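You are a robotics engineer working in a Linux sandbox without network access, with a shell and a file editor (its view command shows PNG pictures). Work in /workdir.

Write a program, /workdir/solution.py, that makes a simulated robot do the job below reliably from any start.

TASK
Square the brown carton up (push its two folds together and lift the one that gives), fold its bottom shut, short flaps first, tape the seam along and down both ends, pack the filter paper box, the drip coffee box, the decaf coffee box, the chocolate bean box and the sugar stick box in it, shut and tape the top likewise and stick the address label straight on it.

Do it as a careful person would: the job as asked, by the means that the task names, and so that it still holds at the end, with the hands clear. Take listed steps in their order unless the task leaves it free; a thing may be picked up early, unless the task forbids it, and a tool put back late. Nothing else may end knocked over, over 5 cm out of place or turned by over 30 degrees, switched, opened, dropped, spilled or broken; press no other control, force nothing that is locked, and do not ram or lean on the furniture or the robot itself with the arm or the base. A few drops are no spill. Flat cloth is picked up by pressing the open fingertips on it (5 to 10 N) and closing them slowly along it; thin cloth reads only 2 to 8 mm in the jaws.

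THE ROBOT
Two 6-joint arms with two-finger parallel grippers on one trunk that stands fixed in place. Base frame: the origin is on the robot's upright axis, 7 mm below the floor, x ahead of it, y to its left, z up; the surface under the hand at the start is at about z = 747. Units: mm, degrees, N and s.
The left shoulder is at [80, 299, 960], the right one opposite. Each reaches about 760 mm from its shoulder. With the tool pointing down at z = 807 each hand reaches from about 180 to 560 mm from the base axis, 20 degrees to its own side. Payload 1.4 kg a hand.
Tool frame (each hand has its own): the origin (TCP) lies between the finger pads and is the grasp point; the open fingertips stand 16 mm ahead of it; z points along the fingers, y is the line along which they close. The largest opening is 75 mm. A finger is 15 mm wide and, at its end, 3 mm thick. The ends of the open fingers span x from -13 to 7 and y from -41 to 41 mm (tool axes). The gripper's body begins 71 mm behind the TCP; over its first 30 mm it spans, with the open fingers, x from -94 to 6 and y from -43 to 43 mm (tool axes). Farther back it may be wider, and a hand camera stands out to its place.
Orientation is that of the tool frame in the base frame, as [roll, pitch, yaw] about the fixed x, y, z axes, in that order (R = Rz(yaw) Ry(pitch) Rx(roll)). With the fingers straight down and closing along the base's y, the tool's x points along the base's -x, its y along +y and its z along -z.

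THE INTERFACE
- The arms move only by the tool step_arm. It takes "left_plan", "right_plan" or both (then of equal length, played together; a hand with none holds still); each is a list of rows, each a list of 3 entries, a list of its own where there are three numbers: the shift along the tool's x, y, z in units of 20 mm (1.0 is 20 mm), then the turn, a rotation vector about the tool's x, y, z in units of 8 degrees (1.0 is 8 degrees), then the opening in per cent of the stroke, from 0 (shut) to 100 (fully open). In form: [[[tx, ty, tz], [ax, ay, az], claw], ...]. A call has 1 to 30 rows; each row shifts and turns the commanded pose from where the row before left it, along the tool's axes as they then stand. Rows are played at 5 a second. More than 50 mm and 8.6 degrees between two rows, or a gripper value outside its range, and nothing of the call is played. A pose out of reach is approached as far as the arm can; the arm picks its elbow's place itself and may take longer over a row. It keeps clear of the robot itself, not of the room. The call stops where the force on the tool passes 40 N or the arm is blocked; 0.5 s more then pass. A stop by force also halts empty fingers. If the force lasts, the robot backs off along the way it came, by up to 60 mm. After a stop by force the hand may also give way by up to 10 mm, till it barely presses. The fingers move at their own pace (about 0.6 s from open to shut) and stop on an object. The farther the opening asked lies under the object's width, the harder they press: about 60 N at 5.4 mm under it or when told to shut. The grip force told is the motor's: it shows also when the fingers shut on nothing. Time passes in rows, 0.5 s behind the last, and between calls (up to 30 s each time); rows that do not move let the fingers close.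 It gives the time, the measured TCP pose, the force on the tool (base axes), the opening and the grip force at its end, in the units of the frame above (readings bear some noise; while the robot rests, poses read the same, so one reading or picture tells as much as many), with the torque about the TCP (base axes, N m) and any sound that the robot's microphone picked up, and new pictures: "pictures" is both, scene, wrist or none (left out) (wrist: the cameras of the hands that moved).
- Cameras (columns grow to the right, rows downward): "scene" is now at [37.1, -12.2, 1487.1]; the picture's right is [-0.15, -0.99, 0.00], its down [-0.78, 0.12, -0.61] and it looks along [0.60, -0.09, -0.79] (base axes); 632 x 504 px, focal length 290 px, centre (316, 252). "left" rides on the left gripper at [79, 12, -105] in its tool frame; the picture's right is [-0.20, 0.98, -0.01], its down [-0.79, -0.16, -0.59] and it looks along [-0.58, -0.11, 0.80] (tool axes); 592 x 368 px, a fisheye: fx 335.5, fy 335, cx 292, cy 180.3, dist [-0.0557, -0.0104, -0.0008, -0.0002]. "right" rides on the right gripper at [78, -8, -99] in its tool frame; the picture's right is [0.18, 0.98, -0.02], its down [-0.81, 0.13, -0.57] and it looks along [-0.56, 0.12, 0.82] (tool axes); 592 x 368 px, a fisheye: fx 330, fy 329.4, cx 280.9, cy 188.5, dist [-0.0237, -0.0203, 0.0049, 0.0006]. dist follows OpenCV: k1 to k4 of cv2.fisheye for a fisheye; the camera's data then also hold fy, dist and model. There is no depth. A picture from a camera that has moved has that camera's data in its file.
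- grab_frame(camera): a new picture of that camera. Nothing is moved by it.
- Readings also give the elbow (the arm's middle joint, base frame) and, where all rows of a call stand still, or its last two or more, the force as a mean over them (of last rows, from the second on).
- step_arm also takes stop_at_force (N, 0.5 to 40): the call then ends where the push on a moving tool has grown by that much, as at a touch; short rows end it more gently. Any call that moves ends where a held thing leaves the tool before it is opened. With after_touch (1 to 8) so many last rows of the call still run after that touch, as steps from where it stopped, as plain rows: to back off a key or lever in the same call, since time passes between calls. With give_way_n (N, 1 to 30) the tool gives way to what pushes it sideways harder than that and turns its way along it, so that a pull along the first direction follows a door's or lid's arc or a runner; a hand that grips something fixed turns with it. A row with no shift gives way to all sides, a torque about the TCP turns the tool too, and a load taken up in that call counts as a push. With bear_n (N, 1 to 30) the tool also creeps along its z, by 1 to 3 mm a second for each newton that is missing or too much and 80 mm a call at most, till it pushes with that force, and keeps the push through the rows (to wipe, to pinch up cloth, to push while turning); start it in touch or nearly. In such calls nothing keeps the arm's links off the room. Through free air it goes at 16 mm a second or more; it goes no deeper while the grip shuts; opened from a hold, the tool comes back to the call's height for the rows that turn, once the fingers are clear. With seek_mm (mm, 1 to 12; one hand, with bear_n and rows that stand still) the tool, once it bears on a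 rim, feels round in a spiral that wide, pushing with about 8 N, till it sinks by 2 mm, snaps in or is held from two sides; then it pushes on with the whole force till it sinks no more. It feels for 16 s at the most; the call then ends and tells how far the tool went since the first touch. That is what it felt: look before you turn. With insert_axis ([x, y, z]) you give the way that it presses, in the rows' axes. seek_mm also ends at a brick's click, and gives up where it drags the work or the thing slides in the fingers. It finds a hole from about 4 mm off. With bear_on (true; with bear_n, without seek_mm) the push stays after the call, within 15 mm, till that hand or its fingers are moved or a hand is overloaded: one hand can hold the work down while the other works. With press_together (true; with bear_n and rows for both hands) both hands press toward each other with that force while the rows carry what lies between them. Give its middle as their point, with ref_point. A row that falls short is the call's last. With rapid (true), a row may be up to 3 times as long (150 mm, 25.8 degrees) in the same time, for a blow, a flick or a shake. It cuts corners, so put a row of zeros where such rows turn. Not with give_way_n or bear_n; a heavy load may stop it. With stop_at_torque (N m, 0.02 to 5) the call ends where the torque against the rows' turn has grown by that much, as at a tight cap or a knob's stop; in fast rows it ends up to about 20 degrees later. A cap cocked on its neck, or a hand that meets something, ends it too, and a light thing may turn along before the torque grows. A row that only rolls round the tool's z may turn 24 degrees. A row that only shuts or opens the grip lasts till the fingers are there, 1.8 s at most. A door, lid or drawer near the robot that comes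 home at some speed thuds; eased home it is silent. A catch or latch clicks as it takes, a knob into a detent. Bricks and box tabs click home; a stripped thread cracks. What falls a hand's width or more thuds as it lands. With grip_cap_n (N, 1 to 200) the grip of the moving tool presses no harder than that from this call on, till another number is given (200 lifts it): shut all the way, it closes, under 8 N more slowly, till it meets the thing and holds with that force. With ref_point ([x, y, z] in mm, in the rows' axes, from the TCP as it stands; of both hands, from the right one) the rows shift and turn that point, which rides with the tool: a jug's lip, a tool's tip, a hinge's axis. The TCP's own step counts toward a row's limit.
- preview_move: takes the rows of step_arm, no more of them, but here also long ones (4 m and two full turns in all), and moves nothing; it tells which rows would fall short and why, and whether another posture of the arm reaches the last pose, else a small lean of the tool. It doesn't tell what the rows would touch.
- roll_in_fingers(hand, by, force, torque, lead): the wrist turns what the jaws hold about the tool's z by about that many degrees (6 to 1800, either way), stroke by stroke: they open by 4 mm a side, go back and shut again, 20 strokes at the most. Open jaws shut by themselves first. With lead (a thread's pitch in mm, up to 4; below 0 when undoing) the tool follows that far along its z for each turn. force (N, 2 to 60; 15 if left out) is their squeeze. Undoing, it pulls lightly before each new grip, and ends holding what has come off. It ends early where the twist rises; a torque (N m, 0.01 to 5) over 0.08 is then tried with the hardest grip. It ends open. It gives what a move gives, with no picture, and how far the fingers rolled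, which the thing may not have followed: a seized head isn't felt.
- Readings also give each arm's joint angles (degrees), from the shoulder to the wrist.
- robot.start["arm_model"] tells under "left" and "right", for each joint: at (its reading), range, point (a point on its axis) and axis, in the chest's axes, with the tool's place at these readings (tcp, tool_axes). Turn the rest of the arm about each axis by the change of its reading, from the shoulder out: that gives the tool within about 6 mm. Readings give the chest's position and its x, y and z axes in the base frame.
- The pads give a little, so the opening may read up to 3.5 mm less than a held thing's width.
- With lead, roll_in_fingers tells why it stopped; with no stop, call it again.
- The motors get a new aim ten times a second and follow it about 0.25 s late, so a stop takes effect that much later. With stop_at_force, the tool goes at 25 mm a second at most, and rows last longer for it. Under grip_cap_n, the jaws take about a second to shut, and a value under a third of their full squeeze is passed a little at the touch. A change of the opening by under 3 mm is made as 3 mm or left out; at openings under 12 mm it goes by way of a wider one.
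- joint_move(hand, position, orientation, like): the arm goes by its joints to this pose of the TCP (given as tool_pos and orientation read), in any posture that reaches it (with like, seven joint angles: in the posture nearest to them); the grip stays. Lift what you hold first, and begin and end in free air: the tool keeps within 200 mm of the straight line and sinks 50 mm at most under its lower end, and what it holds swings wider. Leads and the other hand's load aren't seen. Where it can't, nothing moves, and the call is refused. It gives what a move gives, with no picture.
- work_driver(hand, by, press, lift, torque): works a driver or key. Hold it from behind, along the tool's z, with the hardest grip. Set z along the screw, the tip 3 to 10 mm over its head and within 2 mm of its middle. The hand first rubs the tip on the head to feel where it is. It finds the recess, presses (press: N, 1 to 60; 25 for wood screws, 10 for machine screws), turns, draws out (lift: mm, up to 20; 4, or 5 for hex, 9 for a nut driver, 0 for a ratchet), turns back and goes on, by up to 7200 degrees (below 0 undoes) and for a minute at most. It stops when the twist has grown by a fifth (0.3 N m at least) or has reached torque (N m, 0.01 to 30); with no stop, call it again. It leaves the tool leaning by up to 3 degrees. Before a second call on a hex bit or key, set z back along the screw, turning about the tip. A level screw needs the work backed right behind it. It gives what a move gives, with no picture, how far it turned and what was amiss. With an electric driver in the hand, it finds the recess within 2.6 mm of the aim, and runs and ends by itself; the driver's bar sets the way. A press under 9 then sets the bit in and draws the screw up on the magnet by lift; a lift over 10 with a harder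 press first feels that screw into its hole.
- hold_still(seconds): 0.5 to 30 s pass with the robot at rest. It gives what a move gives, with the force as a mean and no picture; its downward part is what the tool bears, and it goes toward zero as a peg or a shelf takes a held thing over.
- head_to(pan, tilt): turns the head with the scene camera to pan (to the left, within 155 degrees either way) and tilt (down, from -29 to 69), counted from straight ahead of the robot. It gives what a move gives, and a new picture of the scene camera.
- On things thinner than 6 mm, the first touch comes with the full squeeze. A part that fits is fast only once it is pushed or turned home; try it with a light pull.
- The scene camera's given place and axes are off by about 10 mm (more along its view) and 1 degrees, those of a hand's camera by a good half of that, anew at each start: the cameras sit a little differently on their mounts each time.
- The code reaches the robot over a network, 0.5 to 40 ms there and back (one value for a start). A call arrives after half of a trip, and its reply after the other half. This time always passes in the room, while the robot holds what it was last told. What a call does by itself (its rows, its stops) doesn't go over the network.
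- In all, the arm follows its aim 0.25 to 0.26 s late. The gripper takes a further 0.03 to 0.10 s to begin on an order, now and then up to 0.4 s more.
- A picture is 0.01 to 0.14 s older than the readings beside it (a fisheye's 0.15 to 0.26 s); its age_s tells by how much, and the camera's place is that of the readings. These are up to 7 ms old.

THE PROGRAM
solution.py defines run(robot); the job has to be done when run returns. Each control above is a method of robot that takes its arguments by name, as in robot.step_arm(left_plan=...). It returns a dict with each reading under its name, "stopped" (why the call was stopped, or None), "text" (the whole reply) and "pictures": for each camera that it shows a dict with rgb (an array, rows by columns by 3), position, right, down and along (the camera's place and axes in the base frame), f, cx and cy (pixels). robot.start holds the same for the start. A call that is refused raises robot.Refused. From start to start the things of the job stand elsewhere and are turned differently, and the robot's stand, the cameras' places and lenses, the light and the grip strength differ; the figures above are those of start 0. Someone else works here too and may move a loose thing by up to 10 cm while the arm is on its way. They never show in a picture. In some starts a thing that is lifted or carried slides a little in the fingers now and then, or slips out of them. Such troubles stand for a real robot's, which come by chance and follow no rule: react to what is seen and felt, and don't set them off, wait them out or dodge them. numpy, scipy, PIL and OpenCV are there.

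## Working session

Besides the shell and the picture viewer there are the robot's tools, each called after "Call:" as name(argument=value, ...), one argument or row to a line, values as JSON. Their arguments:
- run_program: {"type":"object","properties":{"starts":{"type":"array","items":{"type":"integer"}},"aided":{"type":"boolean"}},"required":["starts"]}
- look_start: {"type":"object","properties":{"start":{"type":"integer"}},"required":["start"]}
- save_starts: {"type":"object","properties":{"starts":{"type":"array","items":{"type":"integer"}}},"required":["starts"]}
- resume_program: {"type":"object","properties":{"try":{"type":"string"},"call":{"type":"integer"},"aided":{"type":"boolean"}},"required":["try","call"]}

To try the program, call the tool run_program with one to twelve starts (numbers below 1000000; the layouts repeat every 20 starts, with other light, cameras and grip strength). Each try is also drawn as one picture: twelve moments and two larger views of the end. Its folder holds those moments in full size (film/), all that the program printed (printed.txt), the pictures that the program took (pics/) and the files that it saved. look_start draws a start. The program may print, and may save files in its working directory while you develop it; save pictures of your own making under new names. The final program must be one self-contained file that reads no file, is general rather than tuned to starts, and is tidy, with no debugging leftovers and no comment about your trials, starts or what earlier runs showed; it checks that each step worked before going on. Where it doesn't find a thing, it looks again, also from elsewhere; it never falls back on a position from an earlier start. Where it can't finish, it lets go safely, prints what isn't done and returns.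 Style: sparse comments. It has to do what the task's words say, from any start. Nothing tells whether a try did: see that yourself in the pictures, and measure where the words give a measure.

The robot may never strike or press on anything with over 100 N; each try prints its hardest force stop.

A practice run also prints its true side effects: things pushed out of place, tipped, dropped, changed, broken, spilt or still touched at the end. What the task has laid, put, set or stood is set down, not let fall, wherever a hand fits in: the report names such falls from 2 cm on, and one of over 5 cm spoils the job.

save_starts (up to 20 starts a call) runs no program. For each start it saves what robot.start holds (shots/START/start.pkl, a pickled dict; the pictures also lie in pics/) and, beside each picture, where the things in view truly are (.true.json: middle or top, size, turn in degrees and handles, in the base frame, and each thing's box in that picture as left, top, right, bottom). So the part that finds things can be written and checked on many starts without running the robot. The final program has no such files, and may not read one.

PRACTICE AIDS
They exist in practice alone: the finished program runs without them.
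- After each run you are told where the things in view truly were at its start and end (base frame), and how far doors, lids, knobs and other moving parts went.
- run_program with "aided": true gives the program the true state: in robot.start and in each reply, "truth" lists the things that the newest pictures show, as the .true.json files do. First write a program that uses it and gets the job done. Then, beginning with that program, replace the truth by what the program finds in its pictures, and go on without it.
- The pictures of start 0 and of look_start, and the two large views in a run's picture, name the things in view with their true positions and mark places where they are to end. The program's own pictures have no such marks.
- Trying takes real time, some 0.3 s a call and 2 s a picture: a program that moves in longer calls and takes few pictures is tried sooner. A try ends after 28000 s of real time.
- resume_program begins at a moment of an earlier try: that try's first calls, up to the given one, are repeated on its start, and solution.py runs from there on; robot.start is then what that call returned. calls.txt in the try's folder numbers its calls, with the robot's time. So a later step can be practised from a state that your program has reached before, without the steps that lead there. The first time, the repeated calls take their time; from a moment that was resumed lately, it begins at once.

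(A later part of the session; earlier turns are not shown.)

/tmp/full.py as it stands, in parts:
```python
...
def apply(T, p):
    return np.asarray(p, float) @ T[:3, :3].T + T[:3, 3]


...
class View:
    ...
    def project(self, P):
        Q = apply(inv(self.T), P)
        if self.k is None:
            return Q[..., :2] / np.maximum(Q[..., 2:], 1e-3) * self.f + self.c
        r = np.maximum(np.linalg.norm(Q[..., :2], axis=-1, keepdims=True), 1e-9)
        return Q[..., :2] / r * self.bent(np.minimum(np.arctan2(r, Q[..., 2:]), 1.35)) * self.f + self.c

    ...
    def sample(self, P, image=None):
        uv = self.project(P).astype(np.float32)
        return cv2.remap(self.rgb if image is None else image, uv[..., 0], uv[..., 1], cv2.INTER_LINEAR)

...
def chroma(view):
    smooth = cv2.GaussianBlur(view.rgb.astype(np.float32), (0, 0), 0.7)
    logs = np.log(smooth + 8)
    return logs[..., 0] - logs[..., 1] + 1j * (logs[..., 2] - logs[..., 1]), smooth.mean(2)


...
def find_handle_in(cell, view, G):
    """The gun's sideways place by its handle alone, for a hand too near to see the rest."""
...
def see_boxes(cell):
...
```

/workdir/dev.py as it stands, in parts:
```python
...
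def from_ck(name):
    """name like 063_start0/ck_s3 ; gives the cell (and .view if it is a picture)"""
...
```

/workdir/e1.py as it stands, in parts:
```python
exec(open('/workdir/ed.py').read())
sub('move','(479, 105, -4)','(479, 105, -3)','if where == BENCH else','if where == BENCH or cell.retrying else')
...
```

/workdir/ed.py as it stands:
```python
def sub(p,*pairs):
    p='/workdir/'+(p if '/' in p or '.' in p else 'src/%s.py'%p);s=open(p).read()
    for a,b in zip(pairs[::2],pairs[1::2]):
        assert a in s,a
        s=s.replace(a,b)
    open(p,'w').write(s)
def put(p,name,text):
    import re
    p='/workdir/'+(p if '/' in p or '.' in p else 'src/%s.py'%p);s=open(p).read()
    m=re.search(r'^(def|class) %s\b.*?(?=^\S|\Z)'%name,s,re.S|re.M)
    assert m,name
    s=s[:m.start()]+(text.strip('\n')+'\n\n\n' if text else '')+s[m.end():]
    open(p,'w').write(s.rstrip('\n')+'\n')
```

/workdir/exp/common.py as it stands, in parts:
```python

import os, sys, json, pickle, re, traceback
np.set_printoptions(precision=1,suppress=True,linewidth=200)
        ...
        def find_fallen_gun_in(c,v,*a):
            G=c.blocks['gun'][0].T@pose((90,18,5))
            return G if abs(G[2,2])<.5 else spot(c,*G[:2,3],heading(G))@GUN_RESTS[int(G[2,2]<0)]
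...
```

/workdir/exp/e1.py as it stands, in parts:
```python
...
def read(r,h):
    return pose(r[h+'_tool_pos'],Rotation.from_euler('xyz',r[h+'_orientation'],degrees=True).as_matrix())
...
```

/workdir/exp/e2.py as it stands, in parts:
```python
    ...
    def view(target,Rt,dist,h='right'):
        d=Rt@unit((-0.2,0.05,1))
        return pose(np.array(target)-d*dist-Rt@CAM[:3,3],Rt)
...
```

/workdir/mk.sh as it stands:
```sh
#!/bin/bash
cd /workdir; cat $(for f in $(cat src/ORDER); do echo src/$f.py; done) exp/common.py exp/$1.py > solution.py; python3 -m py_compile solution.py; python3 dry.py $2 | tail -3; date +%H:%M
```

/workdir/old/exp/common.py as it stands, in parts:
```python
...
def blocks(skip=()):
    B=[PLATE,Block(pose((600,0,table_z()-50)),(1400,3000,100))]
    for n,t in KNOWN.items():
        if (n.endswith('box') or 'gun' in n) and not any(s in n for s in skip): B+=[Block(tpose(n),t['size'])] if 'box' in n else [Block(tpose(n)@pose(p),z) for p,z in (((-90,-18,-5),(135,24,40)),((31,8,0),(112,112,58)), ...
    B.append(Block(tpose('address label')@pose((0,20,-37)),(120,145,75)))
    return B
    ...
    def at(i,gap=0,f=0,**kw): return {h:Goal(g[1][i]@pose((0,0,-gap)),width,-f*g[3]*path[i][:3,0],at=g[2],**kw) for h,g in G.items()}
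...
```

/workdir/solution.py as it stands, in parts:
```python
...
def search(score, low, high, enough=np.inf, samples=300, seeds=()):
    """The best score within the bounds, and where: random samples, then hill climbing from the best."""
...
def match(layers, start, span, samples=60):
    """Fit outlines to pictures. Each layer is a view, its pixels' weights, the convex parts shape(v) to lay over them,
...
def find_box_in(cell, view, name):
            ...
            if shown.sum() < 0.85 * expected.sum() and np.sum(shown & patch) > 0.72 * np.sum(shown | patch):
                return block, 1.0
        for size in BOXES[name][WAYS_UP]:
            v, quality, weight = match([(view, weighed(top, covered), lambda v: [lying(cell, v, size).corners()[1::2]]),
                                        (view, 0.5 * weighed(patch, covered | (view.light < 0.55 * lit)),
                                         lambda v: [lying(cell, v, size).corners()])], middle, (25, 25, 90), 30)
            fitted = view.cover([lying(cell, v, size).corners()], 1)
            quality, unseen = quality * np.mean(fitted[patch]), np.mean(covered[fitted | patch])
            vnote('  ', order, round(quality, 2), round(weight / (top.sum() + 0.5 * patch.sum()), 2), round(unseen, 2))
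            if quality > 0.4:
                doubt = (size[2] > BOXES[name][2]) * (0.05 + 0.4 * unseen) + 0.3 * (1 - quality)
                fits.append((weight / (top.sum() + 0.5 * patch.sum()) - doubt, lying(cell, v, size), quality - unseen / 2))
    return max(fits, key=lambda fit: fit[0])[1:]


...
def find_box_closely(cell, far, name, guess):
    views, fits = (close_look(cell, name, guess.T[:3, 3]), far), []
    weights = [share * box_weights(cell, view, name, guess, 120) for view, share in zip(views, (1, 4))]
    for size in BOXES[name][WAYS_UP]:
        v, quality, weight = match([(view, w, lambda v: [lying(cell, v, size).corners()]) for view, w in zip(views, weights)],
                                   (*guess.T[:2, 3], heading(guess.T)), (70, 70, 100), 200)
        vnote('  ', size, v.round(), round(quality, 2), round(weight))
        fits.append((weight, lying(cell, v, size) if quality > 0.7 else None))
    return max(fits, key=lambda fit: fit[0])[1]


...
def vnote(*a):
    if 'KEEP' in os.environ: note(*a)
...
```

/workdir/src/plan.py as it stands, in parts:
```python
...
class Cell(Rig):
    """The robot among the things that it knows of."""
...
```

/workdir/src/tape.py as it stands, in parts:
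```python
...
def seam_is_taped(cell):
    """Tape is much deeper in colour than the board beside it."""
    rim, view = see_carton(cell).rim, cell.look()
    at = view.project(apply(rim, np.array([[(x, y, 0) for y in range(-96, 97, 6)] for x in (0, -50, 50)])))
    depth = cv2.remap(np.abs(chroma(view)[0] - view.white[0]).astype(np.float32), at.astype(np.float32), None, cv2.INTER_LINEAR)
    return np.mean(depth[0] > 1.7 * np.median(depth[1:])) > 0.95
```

```bash
cd /workdir && python3 - <<'E'
exec(open('/workdir/ed.py').read())
sub('see',"vnote('  ', order,","vnote('  ', size,")
E
cat > lint.py <<'E'
import sys,dis,builtins,ast,re,types
p=sys.argv[1];s=open(p).read();code=compile(s,p,'exec')
def walk(c):
    yield c
    for k in c.co_consts:
        if isinstance(k,types.CodeType): yield from walk(k)
stored={i.argval for c in walk(code) for i in dis.get_instructions(c) if i.opname in('STORE_NAME','STORE_GLOBAL')}
used=set()
for c in walk(code):
    for i in dis.get_instructions(c):
        if i.opname in('LOAD_GLOBAL','LOAD_NAME'):
            used.add(i.argval)
            if i.argval not in stored and not hasattr(builtins,i.argval): print('UNDEFINED',i.argval,c.co_name)
t=ast.parse(s)
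A=[n for n in ast.walk(t) if isinstance(n,ast.Attribute)]
have={n.attr for n in A if isinstance(n.ctx,ast.Store)}|stored
for n in A:
    if isinstance(n.value,ast.Name) and n.value.id in('cell','roller','carton','arm') and n.attr not in have: print('NO ATTR',n.attr,n.lineno)
defs={n.name:n for n in t.body if isinstance(n,ast.FunctionDef)}
for n in ast.walk(t):
    if isinstance(n,ast.Call) and isinstance(n.func,ast.Name) and n.func.id in defs and not any(isinstance(a,ast.Starred) for a in n.args):
        a=defs[n.func.id].args;k=len(n.args)+len(n.keywords)
        if k<len(a.args)-len(a.defaults) or k>len(a.args) and not(a.vararg or a.kwarg): print('ARGS',n.func.id,n.lineno)
if len(sys.argv)>2:
    loaded={n.attr for n in A if isinstance(n.ctx,ast.Load)}
    print('unused',sorted(n for n in have-used-loaded if not n.startswith('__')))
    for f in ast.walk(t):
        if isinstance(f,ast.FunctionDef):
            N=[n for n in ast.walk(f) if isinstance(n,ast.Name)]
            u=({n.id for n in N if isinstance(n.ctx,ast.Store)}|{a.arg for a in f.args.args})-{n.id for n in N if isinstance(n.ctx,ast.Load)}-{'_','self'}
            if u: print('unused local',f.name,u)
E
cat > final.py <<'E'
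import re,sys
s=''.join(open('/workdir/src/%s.py'%f).read() for f in open('/workdir/src/ORDER').read().split())
dev=re.compile(r'\s*((v|b)?note\(|show\(|bstate\(|snap\(|cell\.dry_width)')
out=[l for l in s.split('\n') if not dev.match(l)]
for l in out:
    if re.search(r'\b((v|b)?note|show|bstate|snap)\(|dry_width',l): print('LEFT',l)
for l in s.split('\n'):
    if dev.match(l) and not all(dev.match(x) for x in l.split('; ')): print('MIXED',l)
open(sys.argv[1],'w').write('\n'.join(out))
E
sed -i 's|python3 -m py_compile solution.py;|python3 lint.py solution.py;|' mk.sh; python3 final.py /tmp/final.py; python3 lint.py /tmp/final.py all; wc /tmp/final.py; head -20 /tmp/final.py
```

```text
unused ['least_squares', 'rot', 'run', 'sample', 'time']
unused local fit_carton {'weight'}
unused local tuck_short_flaps {'value'}
unused local backstop {'value'}
unused local shove_box {'value'}
unused local peel_label {'value'}
unused local label_meeting {'value'}
unused local pinning_hand {'value'}
  2777  16532 127574 /tmp/final.py
import copy
import itertools
import math
import re
import time

import cv2
import numpy as np
from scipy.linalg import block_diag
from scipy.optimize import least_squares, minimize
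from scipy.spatial import ConvexHull
from scipy.spatial.distance import cdist
from scipy.spatial.transform import Rotation

HANDS = ("left", "right")
UP = np.array([0.0, 0.0, 1.0])


def vec(*a):
    return np.array(a, float)
```

```bash
cd /workdir && grep -n -E "def (rot|sample)\b" -A4 src/*.py; grep -n -E "\b(rot|sample|least_squares)\(" *.py exp/common.py | grep -v solution | cut -c1-80 | head -5; cat > t2.py <<'E'
exec(open('dev.py').read())
import glob
f=sorted(glob.glob('runs/082_start300/ck_v*.pkl'),key=lambda s:int(s.split('_v')[1][:-4]))[-1]
c=from_ck(f[5:-4]);v=c.view
Cell.look=lambda s,*a,**k:v;Cell.rest=lambda *a:None;Cell.travel=lambda *a,**k:None
see_boxes(c)
c.doubted=c.blocks['sugar stick box'][0].T
see_boxes(c)
print(find_handle_in(c,v,c.gun_home) is None, find_fallen_gun_in(c,v)[:3,3])
E
python3 t2.py 2>&1 | tail -12
```

```text
src/cam.py:38:    def sample(self, P, image=None):
src/cam.py-39-        uv = self.project(P).astype(np.float32)
src/cam.py-40-        return cv2.remap(self.rgb if image is None else image, uv[..., 0], uv[..., 1], cv2.INTER_LINEAR)
src/cam.py-41-
src/cam.py-42-    def cover(self, parts, grow=0):
--
src/kin.py:28:def rot(axis, deg):
src/kin.py-29-    return Rotation.from_rotvec(unit(axis) * math.radians(deg)).as_matrix()
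src/kin.py-30-
src/kin.py-31-
src/kin.py-32-def rotv(v):
ba3.py:24:            L=apply(inv(pose(t['centre'],rot(UP,t['yaw']))),X)
tsee.py:22:    r=least_squares(lambda x:np.ravel([(apply(pose((*x[:2],0),rz(x[2]
  handle [0.] 1.0
  fallen [ 468. -296.  777.] 0 [ 5.  2.  6. -0.] 0.91 2677
  fallen [ 462. -277.  777.] 36 [ 15.   2. -10.   4.] 0.6 890
  fallen [ 354. -275.  834.] -24 [-10.  -4.  -1.  -8.] -0.17 -69
  fallen [ 458. -276.  800.] 24 [ 5.  1. -5.  3.] 0.84 2057
  fallen [ 457. -270.  789.] 36 [  4.   5. -12.  -1.] 0.66 1440
  fallen [ 428. -301.  777.] 180 [ 6. -3. -3.  1.] -0.13 -176
  fallen [ 434. -320.  777.] -144 [13.  3. -7.  1.] 0.26 656
  fallen [ 467. -240.  834.] -12 [ 2. -6.  0. -5.] 0.92 1216
  fallen [ 425. -281.  800.] 180 [ 5. -3.  3.  8.] 0.43 626
  fallen [ 440. -288.  789.] 180 [-26.  -3. -20. -19.] 0.85 912
False [ 471.2 -284.7  778.1]
```

```bash
cd /workdir && python3 - <<'E'
exec(open('/workdir/ed.py').read())
put('kin','rot','')
sub('kin','least_squares, minimize','minimize','import time\n','')
sub('exp/common.py','import os,','import time, os,')
sub('tape','''    at = view.project(apply(rim, np.array([[(x, y, 0) for y in range(-96, 97, 6)] for x in (0, -50, 50)])))
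    depth = cv2.remap(np.abs(chroma(view)[0] - view.white[0]).astype(np.float32), at.astype(np.float32), None, cv2.INTER_LINEAR)
''','''    lines = apply(rim, np.array([[(x, y, 0) for y in range(-96, 97, 6)] for x in (0, -50, 50)]))
    depth = view.sample(lines, np.abs(chroma(view)[0] - view.white[0]))
''')
sub('cam','P, image=None','P, image','self.rgb if image is None else image','image.astype(np.float32)')
E
./mk.sh drop 1; rm -r old/src_082; cp -r src old/src_083
```

```text
STEP 11 END call 414
STEP 11 END call 414
dry ok
15:08
```

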